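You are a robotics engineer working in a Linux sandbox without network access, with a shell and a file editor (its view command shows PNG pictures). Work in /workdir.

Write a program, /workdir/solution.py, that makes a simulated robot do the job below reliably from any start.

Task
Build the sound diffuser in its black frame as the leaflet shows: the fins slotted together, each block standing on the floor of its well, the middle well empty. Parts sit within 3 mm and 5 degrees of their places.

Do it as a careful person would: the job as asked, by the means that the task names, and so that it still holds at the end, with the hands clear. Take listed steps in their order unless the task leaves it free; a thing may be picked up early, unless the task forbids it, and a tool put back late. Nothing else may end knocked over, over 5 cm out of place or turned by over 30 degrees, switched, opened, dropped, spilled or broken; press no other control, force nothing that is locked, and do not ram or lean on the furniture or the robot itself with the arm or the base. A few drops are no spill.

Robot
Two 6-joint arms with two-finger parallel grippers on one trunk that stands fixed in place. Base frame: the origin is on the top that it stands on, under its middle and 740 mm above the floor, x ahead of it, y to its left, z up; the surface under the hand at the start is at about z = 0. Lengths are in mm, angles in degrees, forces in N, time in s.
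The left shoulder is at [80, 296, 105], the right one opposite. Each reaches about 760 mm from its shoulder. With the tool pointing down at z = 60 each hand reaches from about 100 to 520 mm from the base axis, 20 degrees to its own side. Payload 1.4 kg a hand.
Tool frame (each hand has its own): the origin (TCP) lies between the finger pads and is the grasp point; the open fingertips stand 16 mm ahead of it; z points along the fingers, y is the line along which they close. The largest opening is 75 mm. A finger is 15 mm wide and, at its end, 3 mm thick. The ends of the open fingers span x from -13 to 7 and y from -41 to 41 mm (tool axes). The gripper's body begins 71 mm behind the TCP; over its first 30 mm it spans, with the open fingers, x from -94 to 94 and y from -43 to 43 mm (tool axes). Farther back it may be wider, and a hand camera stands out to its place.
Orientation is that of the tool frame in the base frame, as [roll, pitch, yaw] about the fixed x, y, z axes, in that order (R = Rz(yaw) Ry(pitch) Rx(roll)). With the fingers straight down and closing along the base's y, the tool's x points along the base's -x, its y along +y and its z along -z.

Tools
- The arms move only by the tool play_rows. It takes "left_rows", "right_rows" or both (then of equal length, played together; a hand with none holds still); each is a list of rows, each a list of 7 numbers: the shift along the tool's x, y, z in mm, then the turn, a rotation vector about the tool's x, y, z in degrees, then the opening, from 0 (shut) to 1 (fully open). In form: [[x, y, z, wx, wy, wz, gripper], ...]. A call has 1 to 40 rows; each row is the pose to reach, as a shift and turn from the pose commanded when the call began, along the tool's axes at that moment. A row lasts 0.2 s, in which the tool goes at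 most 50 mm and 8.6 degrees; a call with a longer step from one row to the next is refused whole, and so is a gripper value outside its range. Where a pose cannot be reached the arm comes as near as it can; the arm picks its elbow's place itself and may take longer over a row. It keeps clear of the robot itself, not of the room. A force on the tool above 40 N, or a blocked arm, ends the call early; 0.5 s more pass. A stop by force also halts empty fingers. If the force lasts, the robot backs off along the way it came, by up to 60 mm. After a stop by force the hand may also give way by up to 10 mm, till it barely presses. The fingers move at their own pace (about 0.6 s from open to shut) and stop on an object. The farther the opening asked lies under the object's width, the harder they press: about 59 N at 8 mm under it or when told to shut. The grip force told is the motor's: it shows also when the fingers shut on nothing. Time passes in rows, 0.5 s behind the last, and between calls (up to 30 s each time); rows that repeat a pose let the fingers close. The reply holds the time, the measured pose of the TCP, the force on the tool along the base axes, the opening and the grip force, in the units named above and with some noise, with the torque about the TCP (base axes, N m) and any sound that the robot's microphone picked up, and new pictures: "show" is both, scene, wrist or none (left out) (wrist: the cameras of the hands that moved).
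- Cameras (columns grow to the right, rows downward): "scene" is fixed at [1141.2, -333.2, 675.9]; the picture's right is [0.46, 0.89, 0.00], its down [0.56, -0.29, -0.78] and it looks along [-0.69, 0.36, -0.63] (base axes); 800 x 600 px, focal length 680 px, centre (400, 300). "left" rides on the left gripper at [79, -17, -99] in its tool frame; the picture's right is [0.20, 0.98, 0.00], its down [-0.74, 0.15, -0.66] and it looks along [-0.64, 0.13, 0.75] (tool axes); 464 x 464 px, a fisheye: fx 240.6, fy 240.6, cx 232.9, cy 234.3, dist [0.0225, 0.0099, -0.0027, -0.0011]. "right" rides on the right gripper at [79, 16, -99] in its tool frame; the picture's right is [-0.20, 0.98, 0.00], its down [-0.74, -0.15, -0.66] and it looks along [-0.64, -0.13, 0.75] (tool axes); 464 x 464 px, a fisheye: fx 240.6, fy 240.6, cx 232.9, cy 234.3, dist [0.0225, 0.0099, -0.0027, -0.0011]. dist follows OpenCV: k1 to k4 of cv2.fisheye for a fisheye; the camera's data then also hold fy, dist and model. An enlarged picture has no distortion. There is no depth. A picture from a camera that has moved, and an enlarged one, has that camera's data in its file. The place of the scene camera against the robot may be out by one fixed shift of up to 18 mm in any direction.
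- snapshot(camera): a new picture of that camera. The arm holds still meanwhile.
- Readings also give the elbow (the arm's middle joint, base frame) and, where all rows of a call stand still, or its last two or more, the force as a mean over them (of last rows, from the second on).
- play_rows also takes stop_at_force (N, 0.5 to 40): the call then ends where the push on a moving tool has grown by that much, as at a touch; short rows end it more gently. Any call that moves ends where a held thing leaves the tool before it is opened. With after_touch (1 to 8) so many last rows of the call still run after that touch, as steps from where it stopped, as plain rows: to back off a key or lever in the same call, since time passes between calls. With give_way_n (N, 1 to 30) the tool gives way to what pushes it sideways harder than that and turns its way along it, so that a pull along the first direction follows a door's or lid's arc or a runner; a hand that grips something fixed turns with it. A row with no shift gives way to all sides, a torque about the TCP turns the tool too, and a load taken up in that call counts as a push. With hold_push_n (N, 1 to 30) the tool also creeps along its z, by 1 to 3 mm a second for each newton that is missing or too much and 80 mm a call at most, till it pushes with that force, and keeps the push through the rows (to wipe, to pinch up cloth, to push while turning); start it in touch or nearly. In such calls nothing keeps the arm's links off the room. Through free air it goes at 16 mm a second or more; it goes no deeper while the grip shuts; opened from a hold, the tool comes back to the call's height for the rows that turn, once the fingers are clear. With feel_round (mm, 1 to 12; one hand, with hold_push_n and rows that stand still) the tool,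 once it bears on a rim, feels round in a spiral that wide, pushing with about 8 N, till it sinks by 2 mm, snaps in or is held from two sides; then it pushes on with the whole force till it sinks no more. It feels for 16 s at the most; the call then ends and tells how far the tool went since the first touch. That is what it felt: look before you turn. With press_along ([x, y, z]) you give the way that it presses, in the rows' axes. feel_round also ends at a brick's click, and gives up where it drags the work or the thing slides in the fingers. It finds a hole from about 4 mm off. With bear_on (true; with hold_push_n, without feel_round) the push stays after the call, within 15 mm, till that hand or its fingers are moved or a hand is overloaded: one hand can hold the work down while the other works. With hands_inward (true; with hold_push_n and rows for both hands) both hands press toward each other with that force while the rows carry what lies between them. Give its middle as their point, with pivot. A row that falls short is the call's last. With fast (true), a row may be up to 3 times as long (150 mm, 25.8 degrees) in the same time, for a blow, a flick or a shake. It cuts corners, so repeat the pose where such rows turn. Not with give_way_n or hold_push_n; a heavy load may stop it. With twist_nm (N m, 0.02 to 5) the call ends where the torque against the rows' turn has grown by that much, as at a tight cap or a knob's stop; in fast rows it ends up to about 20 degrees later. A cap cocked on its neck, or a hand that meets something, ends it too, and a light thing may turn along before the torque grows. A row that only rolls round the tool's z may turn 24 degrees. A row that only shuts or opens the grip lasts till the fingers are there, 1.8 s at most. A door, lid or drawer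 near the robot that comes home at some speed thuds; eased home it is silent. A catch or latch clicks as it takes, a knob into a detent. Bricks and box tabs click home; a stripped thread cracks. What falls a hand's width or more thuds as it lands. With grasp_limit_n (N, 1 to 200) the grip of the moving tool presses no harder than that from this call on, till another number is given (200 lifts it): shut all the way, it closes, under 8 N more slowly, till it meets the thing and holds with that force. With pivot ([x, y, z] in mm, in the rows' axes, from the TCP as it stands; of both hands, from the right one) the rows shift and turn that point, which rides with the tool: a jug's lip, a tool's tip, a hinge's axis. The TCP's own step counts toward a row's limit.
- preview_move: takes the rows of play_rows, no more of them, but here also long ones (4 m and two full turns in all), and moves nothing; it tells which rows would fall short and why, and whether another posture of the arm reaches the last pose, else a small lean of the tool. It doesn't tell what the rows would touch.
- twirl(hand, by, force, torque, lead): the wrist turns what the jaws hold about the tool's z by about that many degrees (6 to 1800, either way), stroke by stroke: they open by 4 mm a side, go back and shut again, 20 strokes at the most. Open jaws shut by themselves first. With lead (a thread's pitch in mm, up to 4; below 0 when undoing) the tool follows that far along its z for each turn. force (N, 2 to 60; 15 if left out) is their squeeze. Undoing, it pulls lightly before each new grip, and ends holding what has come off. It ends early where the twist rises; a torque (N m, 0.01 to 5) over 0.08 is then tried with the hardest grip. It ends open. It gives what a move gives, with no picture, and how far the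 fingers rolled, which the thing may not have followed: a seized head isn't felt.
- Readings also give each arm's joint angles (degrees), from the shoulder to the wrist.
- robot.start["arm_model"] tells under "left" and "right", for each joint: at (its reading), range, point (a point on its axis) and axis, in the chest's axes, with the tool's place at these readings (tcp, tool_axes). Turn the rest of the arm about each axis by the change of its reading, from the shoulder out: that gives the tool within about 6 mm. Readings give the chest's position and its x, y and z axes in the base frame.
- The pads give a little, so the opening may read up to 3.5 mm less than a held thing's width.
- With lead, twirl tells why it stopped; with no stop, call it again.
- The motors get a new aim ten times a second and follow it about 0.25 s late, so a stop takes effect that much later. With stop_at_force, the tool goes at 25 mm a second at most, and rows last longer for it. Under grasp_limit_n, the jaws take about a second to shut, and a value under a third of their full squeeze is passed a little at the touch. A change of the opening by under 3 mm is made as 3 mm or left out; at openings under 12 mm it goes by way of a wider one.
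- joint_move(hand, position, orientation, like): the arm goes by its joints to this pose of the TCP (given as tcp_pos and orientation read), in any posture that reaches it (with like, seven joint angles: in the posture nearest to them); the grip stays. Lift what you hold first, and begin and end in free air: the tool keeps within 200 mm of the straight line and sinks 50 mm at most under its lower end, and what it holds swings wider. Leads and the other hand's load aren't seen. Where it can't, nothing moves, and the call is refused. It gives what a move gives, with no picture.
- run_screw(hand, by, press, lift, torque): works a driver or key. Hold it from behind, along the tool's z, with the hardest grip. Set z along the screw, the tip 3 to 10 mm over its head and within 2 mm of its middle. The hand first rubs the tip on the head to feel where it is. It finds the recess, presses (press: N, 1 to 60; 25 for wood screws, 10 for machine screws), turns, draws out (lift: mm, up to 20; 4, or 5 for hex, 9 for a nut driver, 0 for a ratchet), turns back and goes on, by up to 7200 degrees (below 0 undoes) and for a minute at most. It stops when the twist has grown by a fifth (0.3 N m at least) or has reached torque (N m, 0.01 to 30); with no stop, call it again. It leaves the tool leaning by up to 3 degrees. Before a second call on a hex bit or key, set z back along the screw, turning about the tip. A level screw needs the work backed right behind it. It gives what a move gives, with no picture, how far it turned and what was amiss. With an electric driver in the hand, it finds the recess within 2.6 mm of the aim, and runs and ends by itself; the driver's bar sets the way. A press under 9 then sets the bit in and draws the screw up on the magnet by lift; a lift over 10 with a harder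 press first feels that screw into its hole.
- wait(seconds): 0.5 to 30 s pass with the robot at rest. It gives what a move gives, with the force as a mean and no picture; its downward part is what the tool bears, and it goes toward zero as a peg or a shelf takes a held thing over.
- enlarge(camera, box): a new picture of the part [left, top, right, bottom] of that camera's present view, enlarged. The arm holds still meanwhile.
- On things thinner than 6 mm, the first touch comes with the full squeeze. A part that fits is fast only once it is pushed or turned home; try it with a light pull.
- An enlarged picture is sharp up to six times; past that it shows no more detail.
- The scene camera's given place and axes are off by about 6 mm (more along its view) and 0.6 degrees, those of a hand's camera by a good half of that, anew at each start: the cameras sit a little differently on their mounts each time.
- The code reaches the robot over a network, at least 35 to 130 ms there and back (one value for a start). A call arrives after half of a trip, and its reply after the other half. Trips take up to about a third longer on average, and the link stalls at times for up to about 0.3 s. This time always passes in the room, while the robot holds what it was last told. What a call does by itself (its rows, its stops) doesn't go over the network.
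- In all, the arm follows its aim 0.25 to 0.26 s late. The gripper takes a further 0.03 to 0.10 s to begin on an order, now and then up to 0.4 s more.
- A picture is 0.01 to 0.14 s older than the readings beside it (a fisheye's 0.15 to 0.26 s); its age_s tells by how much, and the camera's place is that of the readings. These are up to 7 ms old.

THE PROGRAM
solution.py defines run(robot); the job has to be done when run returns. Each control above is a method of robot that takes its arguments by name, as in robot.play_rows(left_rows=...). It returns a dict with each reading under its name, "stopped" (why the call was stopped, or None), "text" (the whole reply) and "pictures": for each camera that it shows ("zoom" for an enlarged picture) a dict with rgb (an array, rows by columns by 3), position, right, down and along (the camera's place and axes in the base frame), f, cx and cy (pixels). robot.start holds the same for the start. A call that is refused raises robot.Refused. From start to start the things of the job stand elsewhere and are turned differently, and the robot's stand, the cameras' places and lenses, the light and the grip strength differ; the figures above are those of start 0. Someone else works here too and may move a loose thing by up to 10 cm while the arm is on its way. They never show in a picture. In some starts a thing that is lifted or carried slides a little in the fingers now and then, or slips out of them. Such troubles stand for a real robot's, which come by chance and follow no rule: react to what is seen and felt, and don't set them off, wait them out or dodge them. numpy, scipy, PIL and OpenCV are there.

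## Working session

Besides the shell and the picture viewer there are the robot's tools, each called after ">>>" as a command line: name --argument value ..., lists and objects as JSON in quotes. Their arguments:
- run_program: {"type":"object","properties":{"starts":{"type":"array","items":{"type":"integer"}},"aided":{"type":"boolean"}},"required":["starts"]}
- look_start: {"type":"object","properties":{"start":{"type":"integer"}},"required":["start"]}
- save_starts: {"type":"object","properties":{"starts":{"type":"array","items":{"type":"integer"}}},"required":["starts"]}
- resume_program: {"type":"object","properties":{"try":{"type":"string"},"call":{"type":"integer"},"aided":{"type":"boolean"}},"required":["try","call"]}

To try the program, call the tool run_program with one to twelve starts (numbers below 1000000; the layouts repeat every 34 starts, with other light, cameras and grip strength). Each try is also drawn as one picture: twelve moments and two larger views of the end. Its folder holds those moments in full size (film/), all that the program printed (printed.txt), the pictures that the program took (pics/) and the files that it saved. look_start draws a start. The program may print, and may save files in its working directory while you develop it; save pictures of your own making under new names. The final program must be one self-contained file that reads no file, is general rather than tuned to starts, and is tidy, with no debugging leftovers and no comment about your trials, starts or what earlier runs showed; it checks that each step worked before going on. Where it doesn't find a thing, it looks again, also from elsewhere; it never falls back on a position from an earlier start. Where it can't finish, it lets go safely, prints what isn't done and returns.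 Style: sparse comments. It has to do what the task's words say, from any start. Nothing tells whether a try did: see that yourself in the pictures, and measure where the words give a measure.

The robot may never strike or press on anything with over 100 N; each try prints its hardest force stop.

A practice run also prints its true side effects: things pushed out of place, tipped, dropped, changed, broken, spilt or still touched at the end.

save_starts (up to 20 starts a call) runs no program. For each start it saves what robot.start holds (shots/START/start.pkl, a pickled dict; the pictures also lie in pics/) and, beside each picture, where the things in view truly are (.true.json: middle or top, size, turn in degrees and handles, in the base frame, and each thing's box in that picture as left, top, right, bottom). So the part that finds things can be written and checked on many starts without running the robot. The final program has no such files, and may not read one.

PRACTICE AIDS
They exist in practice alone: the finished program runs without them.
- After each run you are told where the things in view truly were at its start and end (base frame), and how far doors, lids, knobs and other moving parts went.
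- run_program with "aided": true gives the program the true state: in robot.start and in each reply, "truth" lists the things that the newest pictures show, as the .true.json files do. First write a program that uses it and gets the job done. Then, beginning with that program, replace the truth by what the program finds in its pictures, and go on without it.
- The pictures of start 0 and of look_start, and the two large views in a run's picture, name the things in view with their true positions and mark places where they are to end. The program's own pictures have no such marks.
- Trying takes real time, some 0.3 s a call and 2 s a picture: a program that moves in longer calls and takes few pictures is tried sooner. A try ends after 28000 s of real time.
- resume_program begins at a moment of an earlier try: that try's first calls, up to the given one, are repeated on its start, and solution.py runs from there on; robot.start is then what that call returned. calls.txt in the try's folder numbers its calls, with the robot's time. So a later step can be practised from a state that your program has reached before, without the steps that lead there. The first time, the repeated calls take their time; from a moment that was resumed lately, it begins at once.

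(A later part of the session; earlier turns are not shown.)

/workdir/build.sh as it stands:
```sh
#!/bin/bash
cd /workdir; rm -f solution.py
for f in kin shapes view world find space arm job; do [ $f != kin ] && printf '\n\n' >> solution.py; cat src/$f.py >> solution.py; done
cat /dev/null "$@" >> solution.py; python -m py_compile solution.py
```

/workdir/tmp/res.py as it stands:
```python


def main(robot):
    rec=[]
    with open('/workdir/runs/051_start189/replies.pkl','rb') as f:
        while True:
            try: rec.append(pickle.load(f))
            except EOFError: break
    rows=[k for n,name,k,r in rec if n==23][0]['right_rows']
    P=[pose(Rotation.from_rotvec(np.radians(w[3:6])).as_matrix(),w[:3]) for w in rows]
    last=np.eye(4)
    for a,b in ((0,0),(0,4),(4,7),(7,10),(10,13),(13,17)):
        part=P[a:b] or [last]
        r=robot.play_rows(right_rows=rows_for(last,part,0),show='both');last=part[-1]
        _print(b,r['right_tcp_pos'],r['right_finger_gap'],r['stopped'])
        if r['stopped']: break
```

```bash
cd /workdir && cat src/arm.py src/world.py
```

```text
MIRROR = np.diag([1.0, -1, 1, 1])
OPEN, FULL_SQUEEZE = 75.0, 200


class Trouble(Exception):
    """A step did not work."""


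def read_pose(reply, hand='right'):
    return pose(Rotation.from_euler('xyz', reply[hand + '_orientation'], degrees=True).as_matrix(), reply[hand + '_tcp_pos'])


def moved(T, d):
    return pose(None, d) @ T


def turned(T, axis, degrees, point):
    return pose(None, point) @ pose(rot(axis, degrees)) @ pose(None, -np.asarray(point)) @ T


def apart(A, B):
    return np.linalg.norm(A[:3, 3] - B[:3, 3]), np.linalg.norm(rotvec(A[:3, :3].T @ B[:3, :3]))


def between(A, B, mm=8.0, degrees=4.0):
    """Poses on the straight way from A to B, without A."""
    w = rotvec(B[:3, :3] @ A[:3, :3].T)
    n = math.ceil(max(*np.array(apart(A, B)) / (mm, degrees), 0.1))
    return [pose(rot(w, k / n) @ A[:3, :3], A[:3, 3] + (B[:3, 3] - A[:3, 3]) * k / n) for k in range(1, n + 1)]


def sweep(a, b, mm=28.0, degrees=5.5):
    """Postures on the way by the joints from a to b, without a."""
    n = 1
    while True:
        way = [a + (b - a) * k / n for k in range(n + 1)]
        poses = [chain(q)[0] for q in way]
        worst = np.max([np.array(apart(A, B)) / (mm, degrees) for A, B in zip(poses, poses[1:])])
        if worst <= 1:
            return way[1:]
        n = max(n + 1, int(n * worst))


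def rows_for(start, poses, opening):
    steps = [inv(start) @ T for T in poses]
    return [[float(v) for v in (*S[:3, 3], *rotvec(S[:3, :3]), opening / OPEN)] for S in steps]


def within_reach(T):
    """The pose nearest to T, leaning outward and drawn in as far as the arm needs."""
    for _ in range(60):
        q, stretch = joints(T)
        out = rot(EZ, q[0]) @ EX
        if stretch < 6:
            T = moved(T, -6 * out)
        elif q[3] > 82:
            T = turned(T, np.cross(out, EZ), 2, T[:3, 3])
        else:
            break
    return T


def rise(T, height, step=15.0):
    """Poses from T straight up to that height, leaning as the arm needs."""
    lift = max(height - T[2, 3], 0)
    return [T] + [within_reach(moved(T, (0, 0, z))) for z in np.linspace(0, lift, 1 + math.ceil(lift / step))[1:]]


def easy(poses, stretch=10.0):
    """Whether the arm reaches these poses with something to spare."""
    return all(left > stretch and (q > LOW + 6).all() and (q < HIGH - 6).all() and cramp(T, q) > 12
               for T, (q, left) in zip(poses, map(joints, poses)))


def park_left(robot):
    """Raise the idle left hand above everything on the table."""
    start = read_pose(robot.start, 'left')
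    x, y, z = start[:3, 3]
    way = [joints(MIRROR @ start @ MIRROR)[0]]
    for p, tilt in (((min(x, 300), -y, z + 25), 10), ((300, -300, 320), 40), ((360, -320, 400), 55)):
        way += sweep(way[-1], joints(within_reach(pose(tool_axes(0, tilt), p)))[0])
    robot.play_rows(left_rows=rows_for(start, [MIRROR @ chain(q)[0] @ MIRROR for q in way[1:]], OPEN))


class Arm:
    """The right arm. Friction makes each joint trail its aim, so the aim leads by what was last found."""

    def __init__(self, robot, world):
        self.robot, self.world, self.reply = robot, world, robot.start
        self.aim, self.opening = world.q.copy(), OPEN
        self.lead = np.array([[-0.25, -0.9, -0.75, -0.5, -0.45, -0.33], [0.25, 0.9, 0.4, 0.7, 0.45, 0.33]])

    @property
    def place(self):
        return self.world.hand.place

    @property
    def load(self):
        return next((t for t in self.world.things if t.parent is self.world.hand), None)

    def outline(self):
        """Balls round the hand and its load, in the tool frame."""
        load = [balls(apply(self.load.T, shell(self.load.kind)))] if self.load else []
        return np.vstack([hand_points(round(max(self.world.gap, self.opening)))] + load)

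    def call(self, control, **arguments):
        try:
            self.reply = getattr(self.robot, control)(**arguments)
        except self.robot.Refused as refusal:
            raise Trouble(str(refusal))
        self.world.follow(read_pose(self.reply))
        self.world.gap = self.reply['right_finger_gap']
        return self.reply

    def anchor(self):
        """Give the arm an absolute aim where it stands, in free air."""
        T = self.world.reading
        angles = Rotation.from_matrix(T[:3, :3]).as_euler('xyz', degrees=True)
        aim = self.world.q.copy()
        self.call('joint_move', hand='right', position=T[:3, 3].tolist(), orientation=angles.tolist())
        self.aim = aim

    def play(self, aims, squeeze=FULL_SQUEEZE, **how):
        way = [self.aim]
        for q in aims:
            way += sweep(way[-1], q, 47, 8.2)
        while len(way) > 1:
            part, way = way[1:41], way[40:]
            rows = rows_for(chain(self.aim)[0], [chain(q)[0] for q in part], self.opening)
            reply = self.call('play_rows', right_rows=rows, grasp_limit_n=squeeze, **how)
            if reply['stopped'] or 'right hand out of reach' in reply['text']:
                self.aim = self.world.q.copy()
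                raise Trouble(reply['stopped'] or 'the arm fell short')
            self.aim = part[-1]

    def run(self, way, learn=0.2, **how):
        """Bring the readings through these postures."""
        aims, last = [], self.world.q
        slack, travel = np.clip(self.aim - last, *(1.4 * self.lead)), np.zeros(6)
        for q in way:
            step = np.where(np.abs(q - last) > 0.12, q - last, 0)
            travel = np.where(step * travel < 0, 0, travel) + step
            slack = np.where(step, self.lead[np.int32(step > 0), range(6)], slack)
            last = last + step
            aims.append(last + slack)
        for q in way[:-1]:
            self.world.pass_by(q)
        self.play(aims, **how)
        gain = learn * (np.abs(travel) > 1.5)
        self.lead[np.int32(travel > 0), range(6)] += gain * np.clip(last - self.world.q, -0.5, 0.5)

    def reaches(self, T):
        q = self.world.readings_for(T)
        return joints(T)[1] > 0 and (q > LOW).all() and (q < HIGH).all() and cramp(T, q) > 0

    def posture(self, T):
        if not self.reaches(T):
            raise Trouble('a pose is out of reach')
        return self.world.readings_for(T)

    def line(self, *poses, mm=12.0, **how):
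        way, last = [], self.place
        for T in poses:
            way, last = way + between(last, T, mm), T
        self.run([self.posture(T) for T in way], **how)

    def creep(self, T):
        """Go slowly to a pose near the end of the arm's reach, and lower the shoulder if the hand has stuck above it."""
        self.line(T, T, T, mm=3, learn=0)
        for _ in range(2):
            high = (self.place - T)[2, 3]
            if high > 2.5:
                step = np.eye(6)[1] * math.degrees(min(high - 1, 5) / math.dist(T[:2, 3], SHOULDER[:2]))
                self.play([self.aim + step * k for k in (0.33, 0.67, 1, 1)])

    def lift(self, mm):
        self.line(*rise(self.place, self.place[2, 3] + mm)[1:], mm=16, learn=0)

    def travel(self, goal, margin=16.0):
        """Go up, over and down again, as low as keeps the hand and its load clear of everything."""
        world, start, shape = self.world, self.place, self.outline()
        others = world.others(world.hand)
        for least in (margin, margin / 2, 3):
            for height in np.arange(min(start[2, 3], goal[2, 3]), 420, 15):
                up, down = rise(start, height), rise(goal, height)[::-1]
                if not all(map(self.reaches, up[1:] + down)):
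                    break
                over = sweep(world.readings_for(up[-1]), world.readings_for(down[0]))
                poses = [world.base @ chain(q + world.basis @ world.errors)[0] for q in over]
                if room([up[-1]] + poses, shape, others) > least and min(map(cramp, poses, over)) > 5:
                    return self.run([self.posture(T) for T in up[1:]] + over + [self.posture(T) for T in down[1:]])
        raise Trouble('there is no free way')

    def grip(self, opening):
        self.opening = opening
        self.play([self.aim])
        return self.world.gap

    def look(self):
        self.play([self.aim], show='wrist')
        return self.world.view(self.reply['pictures']['right'])
def adjoint(T):
    return about(T[:3, 3]) @ np.kron(np.eye(2), T[:3, :3])


def planar(x, y, yaw=0.0, z=0.0):
    return pose(rot(EZ, yaw), (x, y, z))


def yaw_of(T):
    return math.degrees(math.atan2(T[1, 0], T[0, 0]))


def untwist(T):
    return np.r_[T[:3, 3], np.radians(rotvec(T[:3, :3]))]


def variances(mm, degrees):
    return np.r_[np.ones(3) * mm, np.ones(3) * np.radians(degrees)] ** 2


def level_sigmas(T, mm, degrees):
    """Sigmas, along its own axes, of a thing that may shift and turn on a level surface."""
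    up = np.rint(np.abs(T[2, :3]))
    return mm * (1 - up), degrees * up


def error_basis(q, play):
    """How far each joint truly stands from its reading: per offset, per give under weight and per backlash."""
    T, axes, points = chain(q)
    masses = [((points[1] + points[2]) / 2, 1.5), ((points[2] + points[3]) / 2, 1.0), (points[3], 0.45),
              (points[4], 0.4), (apply(T, (-44, 0, -100)), 0.7)]
    torque = [sum(m * np.cross(p - points[i], -0.00981 * EZ) @ axes[i] for p, m in masses[max(i - 1, 0):]) for i in range(6)]
    return np.hstack([np.eye(6), np.diag(torque)[:, 1:], np.diag(-play)[:, [0, 4]]])


class Thing:
    """Something rigid at T in its parent's frame, or in the base frame if it has none."""

    def __init__(self, kind, T, parent=None):
        self.kind, self.T, self.parent, self.slot = kind, T, parent, None

    @property
    def place(self):
        return self.T if self.parent is None else self.parent.place @ self.T

    def rides_on(self, other):
        return self is other or self.parent is not None and self.parent.rides_on(other)


class World:
    """A Kalman filter over the arm's errors, the hand camera's mount and the places of all things."""

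    WANDER = variances(1.1, 0.22)
    BIAS = 0.3

    def __init__(self, reading, mount):
        self.errors = np.r_[np.zeros(6), 0.03, 0.3, 0, 0, 0, 0.14, 0.07]
        self.P = np.diag(np.r_[0.01, 1.5, 2.5, 2, 1.5, 2, 0.1, 0.35, 0.5, 0.4, 0.4, 0.05, 0.05] ** 2)
        self.nodes, self.things, self.spare = [], [], []
        self.reading, self.gap = reading, 75.0
        self.q, self.play = joints(reading)[0], np.zeros(6)
        self.stand = self.add('stand', planar(*SHOULDER[:2]), None, (0, 0, 6), (0.7, 0.9, 0))
        self.flange = Thing('flange', reading, self.stand)
        self.hand = self.add('hand', np.eye(4), self.flange, 0.9, 0.18)
        self.camera = self.add('camera', mount, self.hand, (3, 3, 5), 0.3)
        self.follow(reading)

    def add(self, kind, T, parent, mm, degrees):
        thing = Thing(kind, T, parent)
        if not self.spare:
            self.spare.append(slice(len(self.P), len(self.P) + 6))
            self.P = np.pad(self.P, (0, 6))
        thing.slot = self.spare.pop()
        self.nodes.append(thing)
        if kind in SHAPES:
            self.things.append(thing)
        self.put(thing, T, parent, mm, degrees)
        return thing

    def remove(self, thing):
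        self.things.remove(thing)
        self.nodes.remove(thing)
        self.spare.append(thing.slot)

    def others(self, *things):
        return [t for t in self.things if not any(t.rides_on(thing) for thing in things)]

    def put(self, thing, T, parent, mm, degrees):
        """Give a thing a new place, with sigmas along its own axes."""
        thing.T, thing.parent = T, parent
        self.P[thing.slot] = self.P[:, thing.slot] = 0
        self.loosen(thing, mm, degrees)

    def leave(self, thing, T, mm, degrees):
        """The hand has left a thing on the table at T, so the thing shares the hand's error."""
        self.put(thing, T, None, 0, 0)
        share = np.diag(np.concatenate((mm, degrees)) > 0) @ adjoint(inv(T)) @ self.jacobian(self.hand)
        self.P[thing.slot] = share @ self.P
        self.P[:, thing.slot] = self.P @ share.T
        self.loosen(thing, mm, degrees)

    def loosen(self, thing, mm, degrees):
        self.P[thing.slot, thing.slot] += np.diag(variances(mm, degrees))

    def pass_by(self, q):
        self.play = np.clip(self.play + (q - self.q) / 0.14, -1, 1)
        self.q = q

    def follow(self, reading):
        """Take in a new reading of the tool's pose."""
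        step = inv(self.reading) @ reading
        way = np.linalg.norm(step[:3, 3]) + 3 * np.linalg.norm(rotvec(step[:3, :3]))
        keep, s = math.exp(-way / 200 - 0.05 * min(way / 3, 1)), self.hand.slot
        self.hand.T = twist(keep * untwist(self.hand.T))
        self.P[s] *= keep
        self.P[:, s] *= keep
        self.P[s, s] += (1 - keep ** 2) * np.diag(self.WANDER)
        self.reading = reading
        self.pass_by(joints(reading)[0])
        self.basis = error_basis(self.q, self.play)
        self.place_flange()

    def place_flange(self):
        T, axes, points = chain(self.q + self.basis @ self.errors)
        self.base = self.stand.T @ planar(*-SHOULDER[:2])
        self.flange.T = planar(*-SHOULDER[:2]) @ T
        self.arm_jacobian = adjoint(self.base) @ np.radians(np.vstack([np.cross(points, axes).T, axes.T])) @ self.basis

    def readings_for(self, T):
        """The joint readings at which the tool truly stands at T, with the backlash as it lies now."""
        keep = math.exp(-np.linalg.norm(T[:3, 3] - self.hand.place[:3, 3]) / 200)
        q = true = joints(inv(self.base) @ T @ twist(-keep * untwist(self.hand.T)))[0]
        for _ in range(2):
            q = true - error_basis(q, self.play) @ self.errors
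        return q

    def jacobian(self, thing):
        J = np.zeros((6, len(self.P)))
        while thing is not None:
            if thing is self.flange:
                J[:, :len(self.errors)] = self.arm_jacobian
            else:
                J[:, thing.slot] = adjoint(thing.place)
            thing = thing.parent
        return J

    def shift(self, x):
        self.errors = self.errors + x[:len(self.errors)]
        for node in self.nodes:
            node.T = node.T @ twist(x[node.slot])
        self.place_flange()

    def view(self, pic):
        view = View(pic)
        view.T = self.camera.place
        return view

    def bodies(self, things=None):
        return [(t.place, SHAPES[t.kind], MATERIAL[t.kind]) for t in (self.things if things is None else things)] + [
            (self.hand.place, hand_solids(self.gap, 1.0), 'hand')]

    def noise(self, view, T, solids):
        """What it does to a fit that a body's edges all lie a part of a pixel off."""
        corners = apply(T, np.concatenate([s.corners for s in solids]))
        ray = corners.mean(0) - view.T[:3, 3]
        far, size = np.linalg.norm(ray), np.linalg.norm(corners.std(0))
        mm = self.BIAS * far / view.f
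        axes = np.linalg.svd(ray[None])[2].T
        return spread(pose(axes, corners.mean(0)), (mm * far / size, mm, mm), math.degrees(mm / size))

    def fit(self, view, thing, doubt=None):
        """Fit a thing, with what rides on it, to the picture. The belief stays as it is.

        A doubt is how far the thing may have moved: mm and degrees along its own axes or, as plain numbers, on the level."""
        view.T = self.camera.place
        if doubt and np.isscalar(doubt[0]):
            doubt = level_sigmas(thing.place, *doubt)
        if thing is self.hand:
            bodies, moving = [(thing.place, tip_solids(self.gap), 'black')], [0]
        else:
            bodies = self.bodies()
            moving = [i for i, t in enumerate(self.things) if t.rides_on(thing)]
        H = self.jacobian(thing) - self.jacobian(self.camera)
        noise = self.noise(view, *bodies[moving[0]][:2])
        S = H @ self.P @ H.T + noise
        if doubt is not None:
            S = S + spread(thing.place, *doubt)
        fit = Fit(view, bodies, moving, S)
        fit.thing, fit.noise, fit.doubt = thing, noise, doubt
        return fit

    def believe(self, fit):
        thing, I = fit.thing, np.eye(6)
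        if fit.doubt is not None:
            self.loosen(thing, *fit.doubt)
        seen = inv(self.camera.place) @ fit.D @ thing.place
        blur = adjoint(fit.D @ thing.place).T @ np.linalg.inv(I + fit.info @ fit.noise)
        info, pull = blur @ fit.info @ adjoint(fit.D @ thing.place), blur @ fit.pull
        done = np.zeros(len(self.P))
        for _ in range(4):
            H = adjoint(inv(thing.place)) @ (self.jacobian(thing) - self.jacobian(self.camera))
            gain = self.P @ H.T @ np.linalg.inv(I + info @ H @ self.P @ H.T)
            miss = untwist(inv(thing.place) @ self.camera.place @ seen)
            step = gain @ (pull + info @ (miss + H @ done)) - done
            self.shift(step)
            done += step
        self.P = self.P - gain @ info @ H @ self.P
        self.P = (self.P + self.P.T) / 2

    def best_fit(self, view, thing, doubt=None, gain=0.03):
        """The doubt counts only if it makes the fit better by the gain."""
        fits = [self.fit(view, thing)] + ([self.fit(view, thing, doubt)] if doubt else [])
        return max(fits, key=lambda f: f.quality - gain * bool(f.doubt))

    def accept(self, view, fit, least):
        if fit.quality > least:
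            self.believe(fit)
        view.T = self.camera.place
        return fit.quality > least

    def observe(self, view, thing, least=0.25, doubt=None, gain=0.03):
        return self.accept(view, self.best_fit(view, thing, doubt, gain), least)

    def seek(self, view, thing, guesses, least, doubt=None):
        """Take in a thing that stands near one of these places in its parent's frame, but not inside another thing."""
        old, fits = thing.T, []
        for thing.T in guesses:
            fit = self.fit(view, thing, doubt)
            fit.quality *= room([fit.D @ thing.place], core(thing.kind), self.others(thing), False) > 0
            fits.append((fit, thing.T))
        fit, T = max(fits, key=lambda f: f[0].quality)
        thing.T = T if fit.quality > least else old
        # A guess comes from the picture, so it must tell nothing about the arm.
        fit.doubt = doubt and tuple(5 * np.array(d) for d in fit.doubt)
        return self.accept(view, fit, least)
```

```bash
cd /workdir && cat src/view.py; cat tmp/devrun.py; cat tmp/chaos.py; cat tmp/resume.sh; cat tmp/mock.py
```

```text
def tones(rgb):
    """Log brightness, warmth and greenness; a colour cast only shifts them."""
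    r, g, b = np.moveaxis(np.log(np.asarray(rgb, np.float32) + 8), -1, 0)
    return np.stack([(r + g + b) / 3, r - b, g - (r + b) / 2], -1)


TONES = np.array(list(TONE.values()) + [TONE['black']])


class View:
    """A picture with its lens and its camera pose T."""

    def __init__(self, pic):
        self.rgb = cv2.GaussianBlur(np.asarray(pic['rgb'], np.float32), (0, 0), 0.7)
        u, _, vt = np.linalg.svd(np.stack([pic['right'], pic['down'], pic['along']], 1))
        self.T = pose(u @ vt, pic['position'])
        self.f, self.centre = float(pic['f']), np.array([pic['cx'], pic['cy']]) - 0.5
        self.dist = pic.get('dist')
        self.size = np.array(self.rgb.shape[1::-1])

    def bent(self, angle):
        return angle * (1 + sum(k * angle ** (2 * i + 2) for i, k in enumerate(self.dist)))

    def project(self, P):
        C = apply(inv(self.T), P)
        if self.dist is None:
            return self.centre + self.f * C[..., :2] / np.maximum(C[..., 2:], 1e-3)
        r = np.hypot(C[..., 0], C[..., 1]) + 1e-9
        angle = np.minimum(np.arctan2(r, C[..., 2]), 1.5)
        return self.centre + self.f * C[..., :2] * (self.bent(angle) / r)[..., None]

    def rays(self, uv):
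        xy = (np.asarray(uv, float) - self.centre) / self.f
        r = np.linalg.norm(xy, axis=-1, keepdims=True) + 1e-9
        angle = np.arctan(r)
        if self.dist is not None:
            angle = r
            for _ in range(5):
                angle = angle * r / self.bent(angle)
        return np.concatenate([xy / r * np.sin(angle), np.cos(angle)], -1) @ self.T[:3, :3].T

    def shows(self, uv, border=3):
        ok = ((uv > border) & (uv < self.size - 1 - border)).all(-1)
        if self.dist is not None:
            ok &= np.linalg.norm(uv - self.centre, axis=-1) < 1.1 * self.f - border
        return ok

    def sample(self, uv):
        return cv2.remap(self.rgb, np.float32(uv[..., 0]), np.float32(uv[..., 1]), cv2.INTER_LINEAR,
                         borderMode=cv2.BORDER_REPLICATE)


def cast(origin, dirs, bodies):
    """For each ray: the index of the body and solid that it meets first, the distance and the face's plane."""
    best = np.full(len(dirs), 1e5)
    hit = np.full((len(dirs), 2), -1)
    plane = np.tile([0.0, 0, 1, 0], (len(dirs), 1))
    for b, (T, solids, _) in enumerate(bodies):
        o, local = apply(inv(T), origin), dirs @ T[:3, :3]
        for s, solid in enumerate(solids):
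            to = solid.corners - o
            to /= np.linalg.norm(to, axis=1, keepdims=True)
            mid = to.mean(0)
            idx = np.nonzero(local @ mid >= (to @ mid).min() - 1e-9 if (to @ mid).min() > 0 else best > 0)[0]
            if not len(idx):
                continue
            slope = local[idx] @ solid.n.T + 1e-12
            t = (solid.d - solid.n @ o) / slope
            enter = np.where(slope < 0, t, -1e9)
            face, near = enter.argmax(1), enter.max(1)
            ok = (near < np.where(slope > 0, t, 1e9).min(1)) & (near > 0) & (near < best[idx])
            idx, face = idx[ok], face[ok]
            best[idx], hit[idx] = near[ok], (b, s)
            n = solid.n[face] @ T[:3, :3].T
            plane[idx] = np.column_stack([n, solid.d[face] + n @ T[:3, 3]])
    return hit, best, plane


class Edges:
    """Points on the visible edges of some bodies, and how much the picture looks like an edge beside each."""

    def __init__(self, view, bodies, wanted, reach, spacing=4.0):
        P, along, owner = [], [], []
        for b in wanted:
            T, solids, _ = bodies[b]
            E = apply(T, np.concatenate([s.edges for s in solids]))
            which = np.concatenate([[i] * len(s.edges) for i, s in enumerate(solids)])
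            d = E[:, 1] - E[:, 0]
            px = np.linalg.norm(np.diff(view.project(E), axis=1)[:, 0], axis=1)
            count = np.minimum(px / spacing, np.linalg.norm(d, axis=1) / 1.5).astype(int)
            k = np.repeat(np.arange(len(E)), count)
            at = (np.arange(len(k)) - np.repeat(np.cumsum(count) - count, count) + 0.5) / count[k]
            P.append(E[k, 0] + d[k] * at[:, None])
            along.append(d[k] / np.linalg.norm(d[k], axis=1, keepdims=True))
            owner.append(np.column_stack([np.full(len(k), b), which[k]]))
        P, along, owner = map(np.concatenate, (P, along, owner))
        uv = view.project(P)
        keep = view.shows(uv, 5)
        P, along, owner, uv = P[keep], along[keep], owner[keep], uv[keep]
        t = view.project(P + 0.1 * along) - uv
        t /= np.linalg.norm(t, axis=1, keepdims=True) + 1e-12
        n = np.column_stack([-t[:, 1], t[:, 0]])
        material = np.array([MATERIALS.index(m) for _, _, m in bodies] + [0])
        (h0, _, f0), (h1, _, f1) = (cast(view.T[:3, 3], view.rays(uv + s * n), bodies) for s in (-1.6, 1.6))
        m0, m1 = material[h0[:, 0]], material[h1[:, 0]]
        own = [(h == owner).all(1) & (np.abs((f[:, :3] * P).sum(1) - f[:, 3]) < 0.01) for h, f in ((h0, f0), (h1, f1))]
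        alike = (m0 == m1) & ((f0[:, :3] * f1[:, :3]).sum(1) > 0.9)
        keep = (own[0] | own[1]) & ~alike & (np.maximum(m0, m1) < MATERIALS.index('hand'))
        self.P, self.body, self.uv, self.n = P[keep], owner[keep, 0], uv[keep], n[keep]
        self.outline = (m0 != m1)[keep]
        self.reach = reach
        self.slope = np.stack([((view.project(self.P + 0.05 * e) - self.uv) * self.n).sum(1) / 0.05 for e in np.eye(3)], 1)
        self.score = self.offset = np.zeros((0, 2 * reach + 1))
        if keep.any():
            self.measure(view, t[keep], (TONES[m1] - TONES[m0])[keep])

    def measure(self, view, t, step):
        s = np.arange(-self.reach - 3, self.reach + 4)
        line = self.uv[:, None] + s[:, None] * self.n[:, None]
        rgb = np.mean([view.sample(line + k * t[:, None]) for k in (-2, -1, 0, 1, 2)], 0)
        rise = np.linalg.norm(rgb[:, 2:] - rgb[:, :-2], axis=2)
        a, b, c = rise[:, 1:-3], rise[:, 2:-2], rise[:, 3:-1]
        peak = (b > a) & (b >= c) & view.shows(line[:, 3:-3])
        self.offset = s[3:-3] + np.where(peak, 0.5 * (a - c) / np.minimum(a - 2 * b + c, -1e-6), 0)
        tone = tones(rgb)
        change = (tone[:, 5:-1] - tone[:, 1:-5]) * (0.45, 1, 1.5)
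        want = step * (0.45, 1, 1.5)
        match = (change * want[:, None]).sum(2) / ((want ** 2).sum(1)[:, None] + 1e-6)
        contrast = b / (rgb[:, 3:-3].mean(2) + 25)
        self.score = peak * np.where(self.outline[:, None], np.clip(match * 1.5, 0, 1) * contrast / (contrast + 0.05),
                                     0.6 * contrast ** 2 / (contrast ** 2 + 0.12 ** 2))

    def nearest(self, expect, width):
        """The best edge near the expected offsets: its offset and its weight."""
        w = self.score * np.exp(-0.5 * ((self.offset - expect[:, None]) / np.reshape(width, (-1, 1))) ** 2)
        k = w.argmax(1)
        rows = np.arange(len(k))
        return self.offset[rows, k], w[rows, k]

    def shifts(self):
        """Pixels across each edge for a twist (mm, radians about the base origin) of its body."""
        return np.column_stack([self.slope, np.cross(self.P, self.slope)])


def twist(d):
    return pose(Rotation.from_rotvec(d[3:]).as_matrix(), d[:3])


def about(p):
    """Maps a twist about the point p to the same twist about the base origin."""
    A = np.eye(6)
    A[:3, 3:] = np.cross(p, np.eye(3)).T
    return A


def spread(T, mm, degrees):
    """Covariance of a twist about the base origin, from sigmas along the axes of the pose T."""
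    A = about(T[:3, 3]) @ np.kron(np.eye(2), T[:3, :3])
    return A @ np.diag(np.r_[np.ones(3) * mm, np.ones(3) * np.radians(degrees)] ** 2 + 1e-12) @ A.T


def search(edges, J, start, root, rng):
    """Best parameters for edges that lie J.z off, by a population that narrows down on the picture's edges."""
    reach = edges.reach
    pick = rng.permutation(len(J))[:350]
    J, score = J[pick], np.pad(edges.score[pick], ((0, 0), (1, 1)))
    rows = np.arange(len(J))[:, None]
    Z = start + rng.standard_normal((1500, J.shape[1])) @ root.T
    width = max(reach / 8, 1.5)
    while True:
        table = np.zeros_like(score)
        for k in range(-int(2 * width), int(2 * width) + 1):
            table = np.maximum(table, np.roll(score, k, 1) * math.exp(-0.5 * (k / width) ** 2))
        table[:, [0, -1]] = 0
        for _ in range(2):
            at = np.clip(np.rint(J @ Z.T).astype(int) + reach + 1, 0, 2 * reach + 2)
            value = table[rows, at].mean(0) - 0.002 * (Z ** 2).sum(1)
            Z = Z[np.argsort(-value)[:60]]
            step = np.linalg.cholesky(np.linalg.inv(J.T @ J / len(J) / (0.7 * width) ** 2 + 4 * np.linalg.inv(root @ root.T)))
            Z = np.vstack([Z, np.repeat(Z, 14, 0) + rng.standard_normal((840, J.shape[1])) @ step.T])
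        if width <= 1.5:
            return Z[:60]
        width = max(width / 1.6, 1.5)


def settle(edges, J, z, base, widths):
    """Weighted least squares on the nearest edges; z is whitened, so its prior is the unit ball."""
    for width in widths:
        offset, w = edges.nearest(J @ (z - base), width)
        w = w * min(1.0, 120 / (w.sum() + 1e-9)) / (0.8 * width) ** 2
        info = (J.T * w) @ J
        z = np.linalg.solve(info + np.eye(len(z)), (J.T * w) @ (offset + J @ base))
    return z, info, edges.nearest(J @ (z - base), 1.2)[1]


class Fit:
    """The rigid move D of the wanted bodies that lays their edges on those of the picture."""

    def __init__(self, view, bodies, wanted, cov):
        rng = np.random.default_rng(0)
        pivot = np.mean([bodies[b][0][:3, 3] for b in wanted], 0)
        back = np.linalg.inv(about(pivot))
        L = np.linalg.cholesky(back @ cov @ back.T + 1e-10 * np.eye(6))
        z, root = np.zeros(6), 1.4 * np.eye(6)
        self.D, self.quality, self.count = np.eye(4), 0.0, 0
        edges = Edges(view, bodies, wanted, 1)
        for turn in range(4):
            if len(edges.P) < 8:
                return
            J = edges.shifts() @ about(pivot) @ L
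            reach = int(np.clip(2.6 * np.percentile(np.linalg.norm(J @ root, axis=1), 75), 4, 70))
            moved = [(self.D @ T if b in wanted else T, s, m) for b, (T, s, m) in enumerate(bodies)]
            edges = Edges(view, moved, wanted, reach)
            if len(edges.P) < 8:
                return
            J, base = edges.shifts() @ about(pivot) @ L, z
            starts = [z]
            if reach > 5:
                starts += list(base + search(edges, J, np.zeros(6), root, rng)[:48:6])
            tries = [settle(edges, J, s, base, (2.5, 1.8, 1.2, 1.0)) for s in starts]
            z, info, w = max(tries, key=lambda t: t[2].mean() - 0.002 * t[0] @ t[0])
            self.D = pose(None, pivot) @ twist(L @ z) @ pose(None, -pivot)
            moved_px = np.abs(J @ (z - base)).mean()
            root = np.linalg.cholesky(np.linalg.inv(J.T @ J / len(J) / (0.5 + 0.08 * moved_px) ** 2 + np.eye(6)))
            if moved_px < 1.0 and reach < 12:
                break
        self.quality, self.count = float(w.mean()) * (len(w) >= 12), len(w)
        W = np.linalg.inv(about(pivot) @ L)
        self.info, self.pull = W.T @ info @ W, W.T @ z

import pickle,time,traceback,os
np.set_printoptions(precision=2,suppress=True,linewidth=200)
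_log=open('log.txt','w',buffering=1)
_print=print
def log(*a): _print(*a,file=_log)
def draw(view,bodies,name,sc=2):
    e=Edges(view,bodies,range(len(bodies)-1),3,4) if len(bodies)>1 else None
    im=(255*(view.rgb[:,:,::-1]/255.)**.75).astype(np.uint8);im=cv2.resize(im,None,fx=sc,fy=sc,interpolation=cv2.INTER_CUBIC)
    if e and len(e.P):
        for u,k in zip(e.uv,e.nearest(np.zeros(len(e.P)),1.2)[1]): cv2.circle(im,tuple(np.int32(((u+.5)*sc-.5)*16)),16,(0,255,0) if k>.25 else (0,0,255),-1,cv2.LINE_AA,4)
    cv2.imwrite(name+'.jpg',im)
_rec=open('replies.pkl','wb')
def record(n,name,k,r):
    r=dict(r);r['pictures']={c:{**p,'rgb':cv2.imencode('.png',np.asarray(p['rgb'],np.uint8))[1]} for c,p in (r.get('pictures') or {}).items() if c!='left'}
    pickle.dump((n,name,k,r),_rec);_rec.flush()
def where(e): return ' '.join(f'{f.name}:{f.lineno}' for f in traceback.extract_tb(e.__traceback__)[-5:])
class Counter:
    """counts calls, logs them"""
    def __init__(s,robot,n=0): s.robot,s.n,s.start,s.Refused=robot,n,robot.start,robot.Refused;s.last=robot.start;record(n,'start',{},robot.start)
    def __getattr__(s,name):
        def call(**k):
            flush()
            r=getattr(s.robot,name)(**k);s.n+=1;_N[0]=s.n;s.last=r;record(s.n,name,k,r)
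            if 'show' not in k and 'right_ft_force' in r:
                log(f"#{s.n} t{r.get('t',0):.0f} {name} {len(k.get('right_rows',[]))} {[(a,b) for a,b in k.items() if 'rows' not in a and b!=200] or ''} F",np.array(r['right_ft_force']),'gap',r['right_finger_gap'],r['right_gripper_force'],r['stopped'] or '',*[l for l in r['text'].split('\n') if 'sound' in l.lower() or 'heard' in l.lower()])
            return r
        return call
_pending=[];_J=[]
def flush():
    while _pending:
        n,v,w=_pending.pop();v.T=w.camera.place
        if DRAW: draw(v,w.bodies(),f'v{n:03d}')
DRAW=True
import collections
_look=Arm.look
def look(self):
    v=_look(self);_pending.append((self.robot.n,v,self.world));log(f'#{self.robot.n} look at',self.place[:3,3]);return v
Arm.look=look
_fit=World.fit
def fit(self,view,thing,*a,**k):
    f=_fit(self,view,thing,*a,**k)
    log(f'     fit {thing.kind}{"?" if f.doubt else ""} q{f.quality:.2f} n{f.count}',apply(f.D,thing.place[:3,3])-thing.place[:3,3],rotvec(f.D[:3,:3]));return f
World.fit=fit
_line=Arm.line
def line(self,*poses,**k):
    ok=_line(self,*poses,**k);log('     line to',poses[-1][:3,3],'miss',self.place[:3,3]-poses[-1][:3,3],rotvec(self.place[:3,:3]@poses[-1][:3,:3].T));return ok
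Arm.line=line
def save(job,name=''):
    flush();r=job.arm.robot;job.arm.robot=None
    state={k:([] if k=='sights' else v) for k,v in job.__dict__.items()}
    def plain(o,seen):
        if isinstance(o,tuple): return tuple(plain(v,seen) for v in o)
        if isinstance(o,(Thing,World,Arm,View)):
            if id(o) not in seen: seen[id(o)]=d={'__c':type(o).__name__};d.update({k:plain(v,seen) for k,v in o.__dict__.items()})
            return seen[id(o)]
        if isinstance(o,list): return [plain(v,seen) for v in o]
        if isinstance(o,dict): return {k:plain(v,seen) for k,v in o.items()}
        return o
    pickle.dump(plain(state,{}),open(f'state{r.n:03d}.pkl','wb'));job.arm.robot=r;log(f'=== saved {r.n} {name}')
def load(robot,path):
    def build(o,seen):
        if isinstance(o,dict) and '__c' in o:
            if id(o) not in seen:
                seen[id(o)]=x=object.__new__(globals()[o['__c']]);x.__dict__.update({k:build(v,seen) for k,v in o.items() if k!='__c'})
            return seen[id(o)]
        if isinstance(o,(list,tuple)): return type(o)([build(v,seen) for v in o])
        if isinstance(o,dict): return {k:build(v,seen) for k,v in o.items()}
        return o
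    job=object.__new__(Job);job.tried=[];job.__dict__.update(build(pickle.load(open('/workdir/runs/'+path,'rb')),{}))
    job.sights=[];job.arm.robot=Counter(robot,int(path[-7:-4]));return job
_run=run
def main(robot): _run(Counter(robot))
def run(robot):
    t=time.time()
    try: main(robot)
    except Exception as e: log('!!! END',repr(e),where(e));print('END',repr(e),where(e))
    flush();log('real',time.time()-t,'cpu',time.process_time())
_watch=Job.watch
def rel(job,fin):
    if not job.empty_seats(): return
    D=inv(job.frame.place@job.empty_seats()[0][1])@fin.place
    if fin.kind in LENGTH:
        h=LENGTH[fin.kind]/2;log('   REL near',apply(D,(-h,0,0))+(h,0,0),'far',apply(D,(h,0,0))-(h,0,0),'roll',rotvec(D[:3,:3])[0].round(2))
    else:
        log('   REL',D[:3,3],min((rotvec((D@q)[:3,:3]) for q in QUARTERS),key=np.linalg.norm))
def watch(self,thing,*a):
    r=_watch(self,thing,*a);rel(self,thing);return r
Job.watch=watch
def traced(name,keep=False):
    f=getattr(Job,name)
    def g(self,*a,**k):
        log(f'=== {name}',*[x if isinstance(x,str) else (x.kind,x.place[:3,3]) if isinstance(x,Thing) else x[:3,3] for x in a if isinstance(x,(str,Thing)) or getattr(x,'shape',0)==(4,4)])
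        r=f(self,*a,**k)
        if keep: save(self,keep)
        return r
    setattr(Job,name,g)
for _n in ('fill_well','fill_grooves','set_aside','move_frame','put_down','put_block','stand_fin','grip_middle','draw_fin','push_home','dig_out'): traced(_n)
traced('release','in')
_survey=Job.survey
def survey(self):
    _survey(self);log('=== survey missing',[k for k in [*LENGTH,*HEIGHT] for _ in range(self.missing(k))],'not upright',[(t.kind,t.place[:3,3]) for t in self.world.things if t.place[2,2]<.8],'frame',self.frame.place[:2,3]);save(self,'survey')
Job.survey=survey
_creep=Arm.creep
def creep(self,*P):
    _creep(self,*P);T=P[-1];log('     crept miss',self.place[:3,3]-T[:3,3],rotvec(self.place[:3,:3]@T[:3,:3].T),'stretch',round(joints(T)[1],1))
Arm.creep=creep
_seek=World.seek
def seek(self,view,thing,guesses,*a,**k):
    World.fit=quiet;_q.clear();old=thing.T
    try: ok=_seek(self,view,thing,guesses,*a,**k)
    finally: World.fit=fit
    log(f'     seek {thing.kind} {ok}',' '.join(f'{100*q:.0f}' for q in _q),'from',old[:3,3],'to',thing.T[:3,3],rotvec(thing.T[:3,:3]));return ok
_q=[]
def quiet(self,*a,**k):
    f=_fit(self,*a,**k);_q.append(f.quality);return f
World.seek=seek
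def truth_of(r,word): return [(np.round(t['centre']),t.get('turn',t.get('yaw'))) for t in (r.get('truth') or []) if word in t['name']]
_recover=Job.recover
def recover(self):
    save(self,'trouble');self.arm.robot.snapshot(camera='scene');_recover(self)
Job.recover=recover
def print(*a):
    import sys
    e=sys.exc_info()[1]
    if e: log('!!! TROUBLE',repr(e),where(e));_print(_N[0],str(a[0])[:70])
    else: log('===',*a);_print(*a)
_N=[0]
traced('find_seated');traced('find_fin');traced('find_tumbled')
def drop_at(job,kind,T):
    """dev: take a block and let it fall from the pose T"""
    b=job.loose(kind)[0];p=job.pick_grips(b);pl={}
    for t in p:
        for side in sides(kind):
            G=T@side@block_hold(kind,t)
            if G[2,2]<-.3 and easy([G,raised(G,25)]) and room([G],hand_points(56),job.world.others(b))>3: pl[t]=(abs(joints(G)[0][5]),side)
    job.take_block(b,p,pl);job.arm.travel(job.carry(b,T),24);job.arm.grip(60);job.world.remove(b);raise Trouble('dev drop')


CHAOS_KINDS,CHAOS_P,CHAOS_FROM=list(HEIGHT),0.3,0.45
_rng=[]
_travel,_armrun=Arm.travel,Arm.run
_drop=[False];_dropped=set()
def travel(self,*a,**k):
    if not _rng: _rng.append(np.random.default_rng(int(abs(np.sum(self.robot.start['right_tcp_pos']))*1000)))
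    n=sum(t.parent is not None and t.parent.kind=='frame' for t in self.world.things)
    _drop[0]=bool(self.load and self.load.kind in CHAOS_KINDS and n not in _dropped and _rng[0].random()<CHAOS_P)
    if _drop[0]: _dropped.add(n)
    try: return _travel(self,*a,**k)
    finally: _drop[0]=False
def armrun(self,way,*a,**k):
    if not _drop[0]: return _armrun(self,way,*a,**k)
    _drop[0]=False
    _armrun(self,way[:max(1,round(len(way)*_rng[0].uniform(CHAOS_FROM,1)))],*a,**k)
    log('=== DEV DROP',self.load.kind,self.load.place[:3,3])
    self.grip(self.world.gap+10);self.grip(0)
    raise Trouble('dev drop')
Arm.travel,Arm.run=travel,armrun
def print(*a):
    import sys
    e=sys.exc_info()[1]
    if e: log('!!! TROUBLE',repr(e),where(e))
    else: log('===',*a);_print(*a)
#!/bin/bash
# resume.sh RUN CALL 'step expression (uses job)' [seats left at which to stop]
cd /workdir
cat > tmp/res.py <<F


def main(robot):
    job=load(robot,'$1/state$(printf %03d $2).pkl')
    rel_=Job.release
    def release(self,*a):
        rel_(self,*a)
        if len(self.empty_seats())<=${4:--1}: self.arm.travel(LOOKOUTS[0]);raise RuntimeError('enough')
    Job.release=release
    def step():
        $3
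    job.finish(step);print('left',len(job.empty_seats()))
F
./build.sh tmp/devrun.py tmp/res.py
"""dry run of the planning from a surveyed state: no pictures, ideal arm.  mock.py state.pkl ..."""
exec(open('/workdir/tmp/dev.py').read())
import traceback,time
class Fake:
    Refused=RuntimeError
    def __init__(s,job): s.job=job;s.T=chain(job.arm.aim)[0];s.gap=job.world.gap;s.n=0;s.t=0;s.least=99
    def reply(s):
        s.n+=1;s.t+=.7
        return dict(right_tcp_pos=s.T[:3,3],right_orientation=Rotation.from_matrix(s.T[:3,:3]).as_euler('xyz',degrees=True),right_finger_gap=s.gap,stopped=None,text='',right_gripper_force=55,right_ft_force=[0,0,0])
    def joint_move(s,**k): return s.reply()
    def play_rows(s,right_rows,**k):
        w=right_rows[-1];s.T=s.T@pose(Rotation.from_rotvec(np.radians(w[3:6])).as_matrix(),w[:3]);s.t+=.2*len(right_rows)
        if w[6]>0: s.gap=w[6]*75
        elif s.gap>1 and s.was>0:
            p=apply(s.job.arm.place,(0,0,10));t=min(s.job.world.things,key=lambda t:room([pose(None,p)],np.zeros((1,4)),[t],False))
            s.gap=3 if t.kind in LENGTH else 11.8 if t.kind=='frame' else 35
        s.was=w[6];return s.reply()
    was=1
World.observe=World.seek=lambda *a,**k:True
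Arm.look=lambda s:None;Job.sees_frame=lambda *a:True
def dry(path,verbose=False):
    job=state(path);job.arm.robot=r=Fake(job);job.arm.lead*=0;job.arm.aim=job.world.q.copy();r.T=chain(job.arm.aim)[0];t=time.process_time()
    try:
        job.work();print(path,'ok',r.n,round(r.t),'cpu',round(time.process_time()-t),np.round(apart(job.frame.place,job.home)))
    except Exception as e: print(path,len(job.empty_seats()),repr(e),' '.join(f'{f.name}:{f.lineno}' for f in traceback.extract_tb(e.__traceback__)[-4:]))
    return job
if __name__=='__main__':
    for p in sys.argv[1:]: dry(p[5:] if p.startswith('runs/') else p)
```

```bash
cd /workdir && ./build.sh tmp/devrun.py && python tmp/smoke.py 2>&1 | tail -5 && python tmp/mock.py 038_start121/state009.pkl 051_start196/state383.pkl; cat tmp/dev.py; cat tmp/smoke.py; ls runs | tail -30
```

```text
smoke ok
038_start121/state009.pkl ok 253 639 cpu 16 [ 1. 13.]
051_start196/state383.pkl ok 73 210 cpu 13 [2. 0.]
import json,pickle,os,sys,glob
for _f in ('kin','shapes','view','world','find','space','arm','job'): exec(compile(open(f'/workdir/src/{_f}.py').read(),_f+'.py','exec'))
np.set_printoptions(precision=2,suppress=True,linewidth=200)
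def loadpic(f):
    j=json.load(open(f+'.json'));j['rgb']=cv2.imread(f+'.png')[:,:,::-1];return j
def body(kind,T): return (T,SHAPES[kind],MATERIAL[kind])
def draw(view,e,sc=2,g=0.7,w=None):
    im=(255*(view.rgb[:,:,::-1]/255.)**g).astype(np.uint8);im=cv2.resize(im,None,fx=sc,fy=sc,interpolation=cv2.INTER_CUBIC)
    if w is None: w=e.nearest(np.zeros(len(e.P)),1.2)[1]
    for u,k in zip(e.uv,w): cv2.circle(im,tuple(np.int32(((u+.5)*sc-.5)*16)),16,(0,255,0) if k>.25 else (0,0,255),-1,cv2.LINE_AA,4)
    return im
def fitcam(view,bodies,wanted,reaches=(30,20,12,6,4,3),extra=None):
    for reach in reaches:
        e=Edges(view,bodies,wanted,reach);c=e.P.mean(0)
        J=np.column_stack([e.slope,np.cross(e.P-c,e.slope)]);d=np.zeros(6)
        for wd in (reach/1.5,reach/2,reach/3,reach/3):
            o,w=e.nearest(J@d,wd)
            d=np.linalg.solve((J.T*w)@J+np.diag([1e-2]*3+[1e2]*3),(J.T*w)@o)
        view.T=inv(pose(None,c)@twist(d)@pose(None,-c))@view.T
    e=Edges(view,bodies,wanted,4);o,w=e.nearest(np.zeros(len(e.P)),1.5)
    return e,np.sqrt((w*o*o).sum()/w.sum()),w.mean()
def rd(r): return pose(Rotation.from_euler('xyz',r['right_orientation'],degrees=True).as_matrix(),r['right_tcp_pos'])
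def truth(s):
    T={}
    for c in ('scene','left','right'):
        j=json.load(open(f'/workdir/shots/{s%34}/pics/000_{c}.true.json'))
        for t in (j if isinstance(j,list) else j.get('things',j)): T[(t['name'],round(t['centre'][0]),round(t['centre'][1]))]=t
    return list(T.values())
def overlay(view,bodies,sc=1.5,g=.75):
    return draw(view,Edges(view,bodies,range(len(bodies)-1),3,4),sc,g)
def state(path):
    def build(o,seen):
        if isinstance(o,dict) and '__c' in o:
            if id(o) not in seen:
                seen[id(o)]=x=object.__new__(globals()[o['__c']]);x.__dict__.update({k:build(v,seen) for k,v in o.items() if k!='__c'})
            return seen[id(o)]
        if isinstance(o,(list,tuple)): return type(o)([build(v,seen) for v in o])
        if isinstance(o,dict): return {k:build(v,seen) for k,v in o.items()}
        return o
    job=object.__new__(Job);job.tried=[];job.__dict__.update(build(pickle.load(open('/workdir/runs/'+path,'rb')),{}));return job
def replies(run):
    out=[]
    with open(f'/workdir/runs/{run}/replies.pkl','rb') as f:
        while True:
            try: n,name,k,r=pickle.load(f)
            except EOFError: return out
            for p in r['pictures'].values(): p['rgb']=cv2.imdecode(p['rgb'],1)
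            out.append((n,name,k,r))
def scatter(sets,xr,yr,title='',w=380,h=300):
    im=np.full((h,w,3),255,np.uint8)
    X=lambda x:int((x-xr[0])/(xr[1]-xr[0])*w);Y=lambda y:int(h-(y-yr[0])/(yr[1]-yr[0])*h)
    for v in np.arange(math.ceil(yr[0]),yr[1],max(1,round((yr[1]-yr[0])/8))): cv2.line(im,(0,Y(v)),(w,Y(v)),(220,220,220));cv2.putText(im,f'{v:g}',(2,Y(v)),0,.35,(0,0,0))
    for v in np.linspace(*xr,5)[1:-1]: cv2.line(im,(X(v),0),(X(v),h),(220,220,220));cv2.putText(im,f'{v:.3g}',(X(v),h-4),0,.35,(0,0,0))
    for (x,y),c in zip(sets,[(0,0,255),(0,160,0),(255,0,0),(0,0,0),(0,160,255),(200,0,200)]*5):
        for a,b in zip(x,y): cv2.circle(im,(X(a),Y(b)),2,c,-1)
    cv2.putText(im,title,(30,14),0,.45,(0,0,0));cv2.rectangle(im,(0,0),(w-1,h-1),(0,0,0));return im
"""replay the first recorded replies through solution.py to catch name errors"""
import sys,os,pickle,cv2
os.makedirs('/tmp/smoke',exist_ok=True);os.chdir('/tmp/smoke')
R=[]
with open('/workdir/runs/027_start7/replies.pkl','rb') as f:
    while True:
        try: n,name,k,r=pickle.load(f)
        except EOFError: break
        for p in r['pictures'].values(): p['rgb']=cv2.imdecode(p['rgb'],1)
        R.append(r)
class Robot:
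    Refused=type('Refused',(Exception,),{});start=R[0];i=0
    def __getattr__(s,name):
        def call(**k):
            s.i+=1
            if s.i>=len(R): print('smoke ok');sys.exit()
            return R[s.i]
        return call
g={};exec(compile(open('/workdir/solution.py').read(),'solution.py','exec'),g);g['run'](Robot())
048_start125
048_start35
048_start41
048_start69
049_start175
049_start176
049_start177
049_start180
049_start181
049_start182
049_start183
049_start184
049_start185
049_start186
049_start187
049_start188
050_start187
051_start189
051_start190
051_start191
051_start192
051_start193
051_start194
051_start195
051_start196
051_start197
051_start198
051_start199
051_start200
052_start189
```

```bash
cd /workdir && cp -r src tmp/src_ctx12 && tmp/resume.sh 051_start196 383 'pass' && tail -12 solution.py
```

```text
def main(robot):
    job=load(robot,'051_start196/state383.pkl')
    rel_=Job.release
    def release(self,*a):
        rel_(self,*a)
        if len(self.empty_seats())<=-1: self.arm.travel(LOOKOUTS[0]);raise RuntimeError('enough')
    Job.release=release
    def step():
        pass
    job.finish(step);print('left',len(job.empty_seats()))
```

>>> resume_program --try "051_start196" --call 383

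```text
start 196: the program ran to its end; ended at 1031 s after 107 calls; force stops 0; side effects: none; picture: runs/053_start196/film.png
truly, at the start (base frame, mm): diffuser frame middle [511.0, -12.0, 18.0], turned -3.0 degrees; long fin middle [760.0, 37.0, 22.0], turned 0.0 degrees; long fin middle [760.0, 75.0, 22.0], turned 0.0 degrees; short fin middle [760.0, -115.0, 22.0], turned 0.0 degrees; short fin middle [760.0, -77.0, 22.0], turned 0.0 degrees; short fin middle [760.0, -39.0, 22.0], turned 0.0 degrees; short fin middle [760.0, -1.0, 22.0], turned 0.0 degrees; maple diffuser block middle [337.0, -122.0, 25.0], turned -34.0 degrees; maple diffuser block middle [250.0, -194.0, 25.0], turned 9.0 degrees; maple diffuser block middle [184.0, -157.0, 25.0], turned 25.0 degrees; maple diffuser block middle [429.0, -136.0, 25.0], turned -23.0 degrees; bamboo diffuser block middle [259.0, -40.0, 34.0], turned 13.0 degrees; bamboo diffuser block middle [179.0, -47.0, 34.0], turned 4.0 degrees; bamboo diffuser block middle [83.0, -136.0, 34.0], turned 13.0 degrees; padauk diffuser block middle [337.0, 47.0, 43.0], turned 17.0 degrees; padauk diffuser block middle [257.0, 28.0, 43.0], turned -13.0 degrees
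truly, at the end (base frame, mm): diffuser frame middle [517.0, -17.0, 18.0], turned -8.0 degrees; long fin middle [520.0, 3.0, 35.0], turned -8.0 degrees; long fin middle [514.0, -37.0, 35.0], turned -8.0 degrees; short fin middle [578.0, -25.0, 35.0], turned 82.0 degrees; short fin middle [537.0, -20.0, 35.0], turned 82.0 degrees; short fin middle [496.0, -14.0, 35.0], turned 82.0 degrees; short fin middle [456.0, -9.0, 35.0], turned 82.0 degrees; maple diffuser block middle [481.0, 29.0, 43.0], turned -97.0 degrees; maple diffuser block middle [552.0, -63.0, 43.0], turned -8.0 degrees; maple diffuser block middle [598.0, -29.0, 43.0], turned -98.0 degrees; maple diffuser block middle [471.0, -52.0, 43.0], turned -98.0 degrees; bamboo diffuser block middle [511.0, -58.0, 52.0], turned -8.0 degrees; bamboo diffuser block middle [563.0, 18.0, 52.0], turned -98.0 degrees; bamboo diffuser block middle [436.0, -7.0, 52.0], turned 172.0 degrees; padauk diffuser block middle [557.0, -23.0, 61.0], turned -98.0 degrees; padauk diffuser block middle [604.0, 12.0, 61.0], turned -98.0 degrees
left 0
```

```bash
cd /workdir && cat tmp/story.sh; tmp/story.sh 053 | head -30; ls runs/051_start189 | head -50; ls runs/052_start189 | head -30
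```

```text
#!/bin/bash
# story.sh RUN: short account of drops and recoveries
grep "DEV DROP\|!!!\|=== survey\|=== dig_out\|=== find_\|=== put_block\|saved.*in$" /workdir/runs/$1/log.txt | sed "s/array//g; s/\.[0-9]*//g; s/  */ /g; s/=== //; s/!!! TROUBLE Trouble//; s/) [a-z_]*:[0-9].*/)/; s/survey missing/S/; s/not upright/L/; s/ frame \[.*//; s/saved \([0-9]*\) in/ok\1/; s/('dev drop')//; s/DEV DROP/\nDROP/; s/put_block ([^)]*))/put/; s/dig_out ([^)]*))/dig/; s/'//g" | tr '\n' '~' | sed 's/~~/\n/g; s/~/ /g' | sed 's/\(ok[0-9]*\)\( ok[0-9]*\)*/\1/g' | grep . | cut -c1-${2:-330}
calls.txt
film
film.png
log.txt
pics
printed.txt
replies.pkl
solution.py
state009.pkl
state023.pkl
state034.pkl
state078.pkl
state088.pkl
state096.pkl
state106.pkl
state114.pkl
state124.pkl
state132.pkl
state142.pkl
state150.pkl
state160.pkl
state168.pkl
state178.pkl
state186.pkl
state196.pkl
v005.jpg
v007.jpg
v009.jpg
v011.jpg
v017.jpg
v019.jpg
v030.jpg
v032.jpg
v034.jpg
v036.jpg
v038.jpg
v040.jpg
v042.jpg
v044.jpg
v050.jpg
v055.jpg
v058.jpg
v060.jpg
v062.jpg
v064.jpg
v066.jpg
v068.jpg
v070.jpg
v072.jpg
v074.jpg
calls.txt
film
film.png
log.txt
pics
printed.txt
replies.pkl
solution.pygrep: /workdir/runs/053/log.txt: No such file or directory
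```

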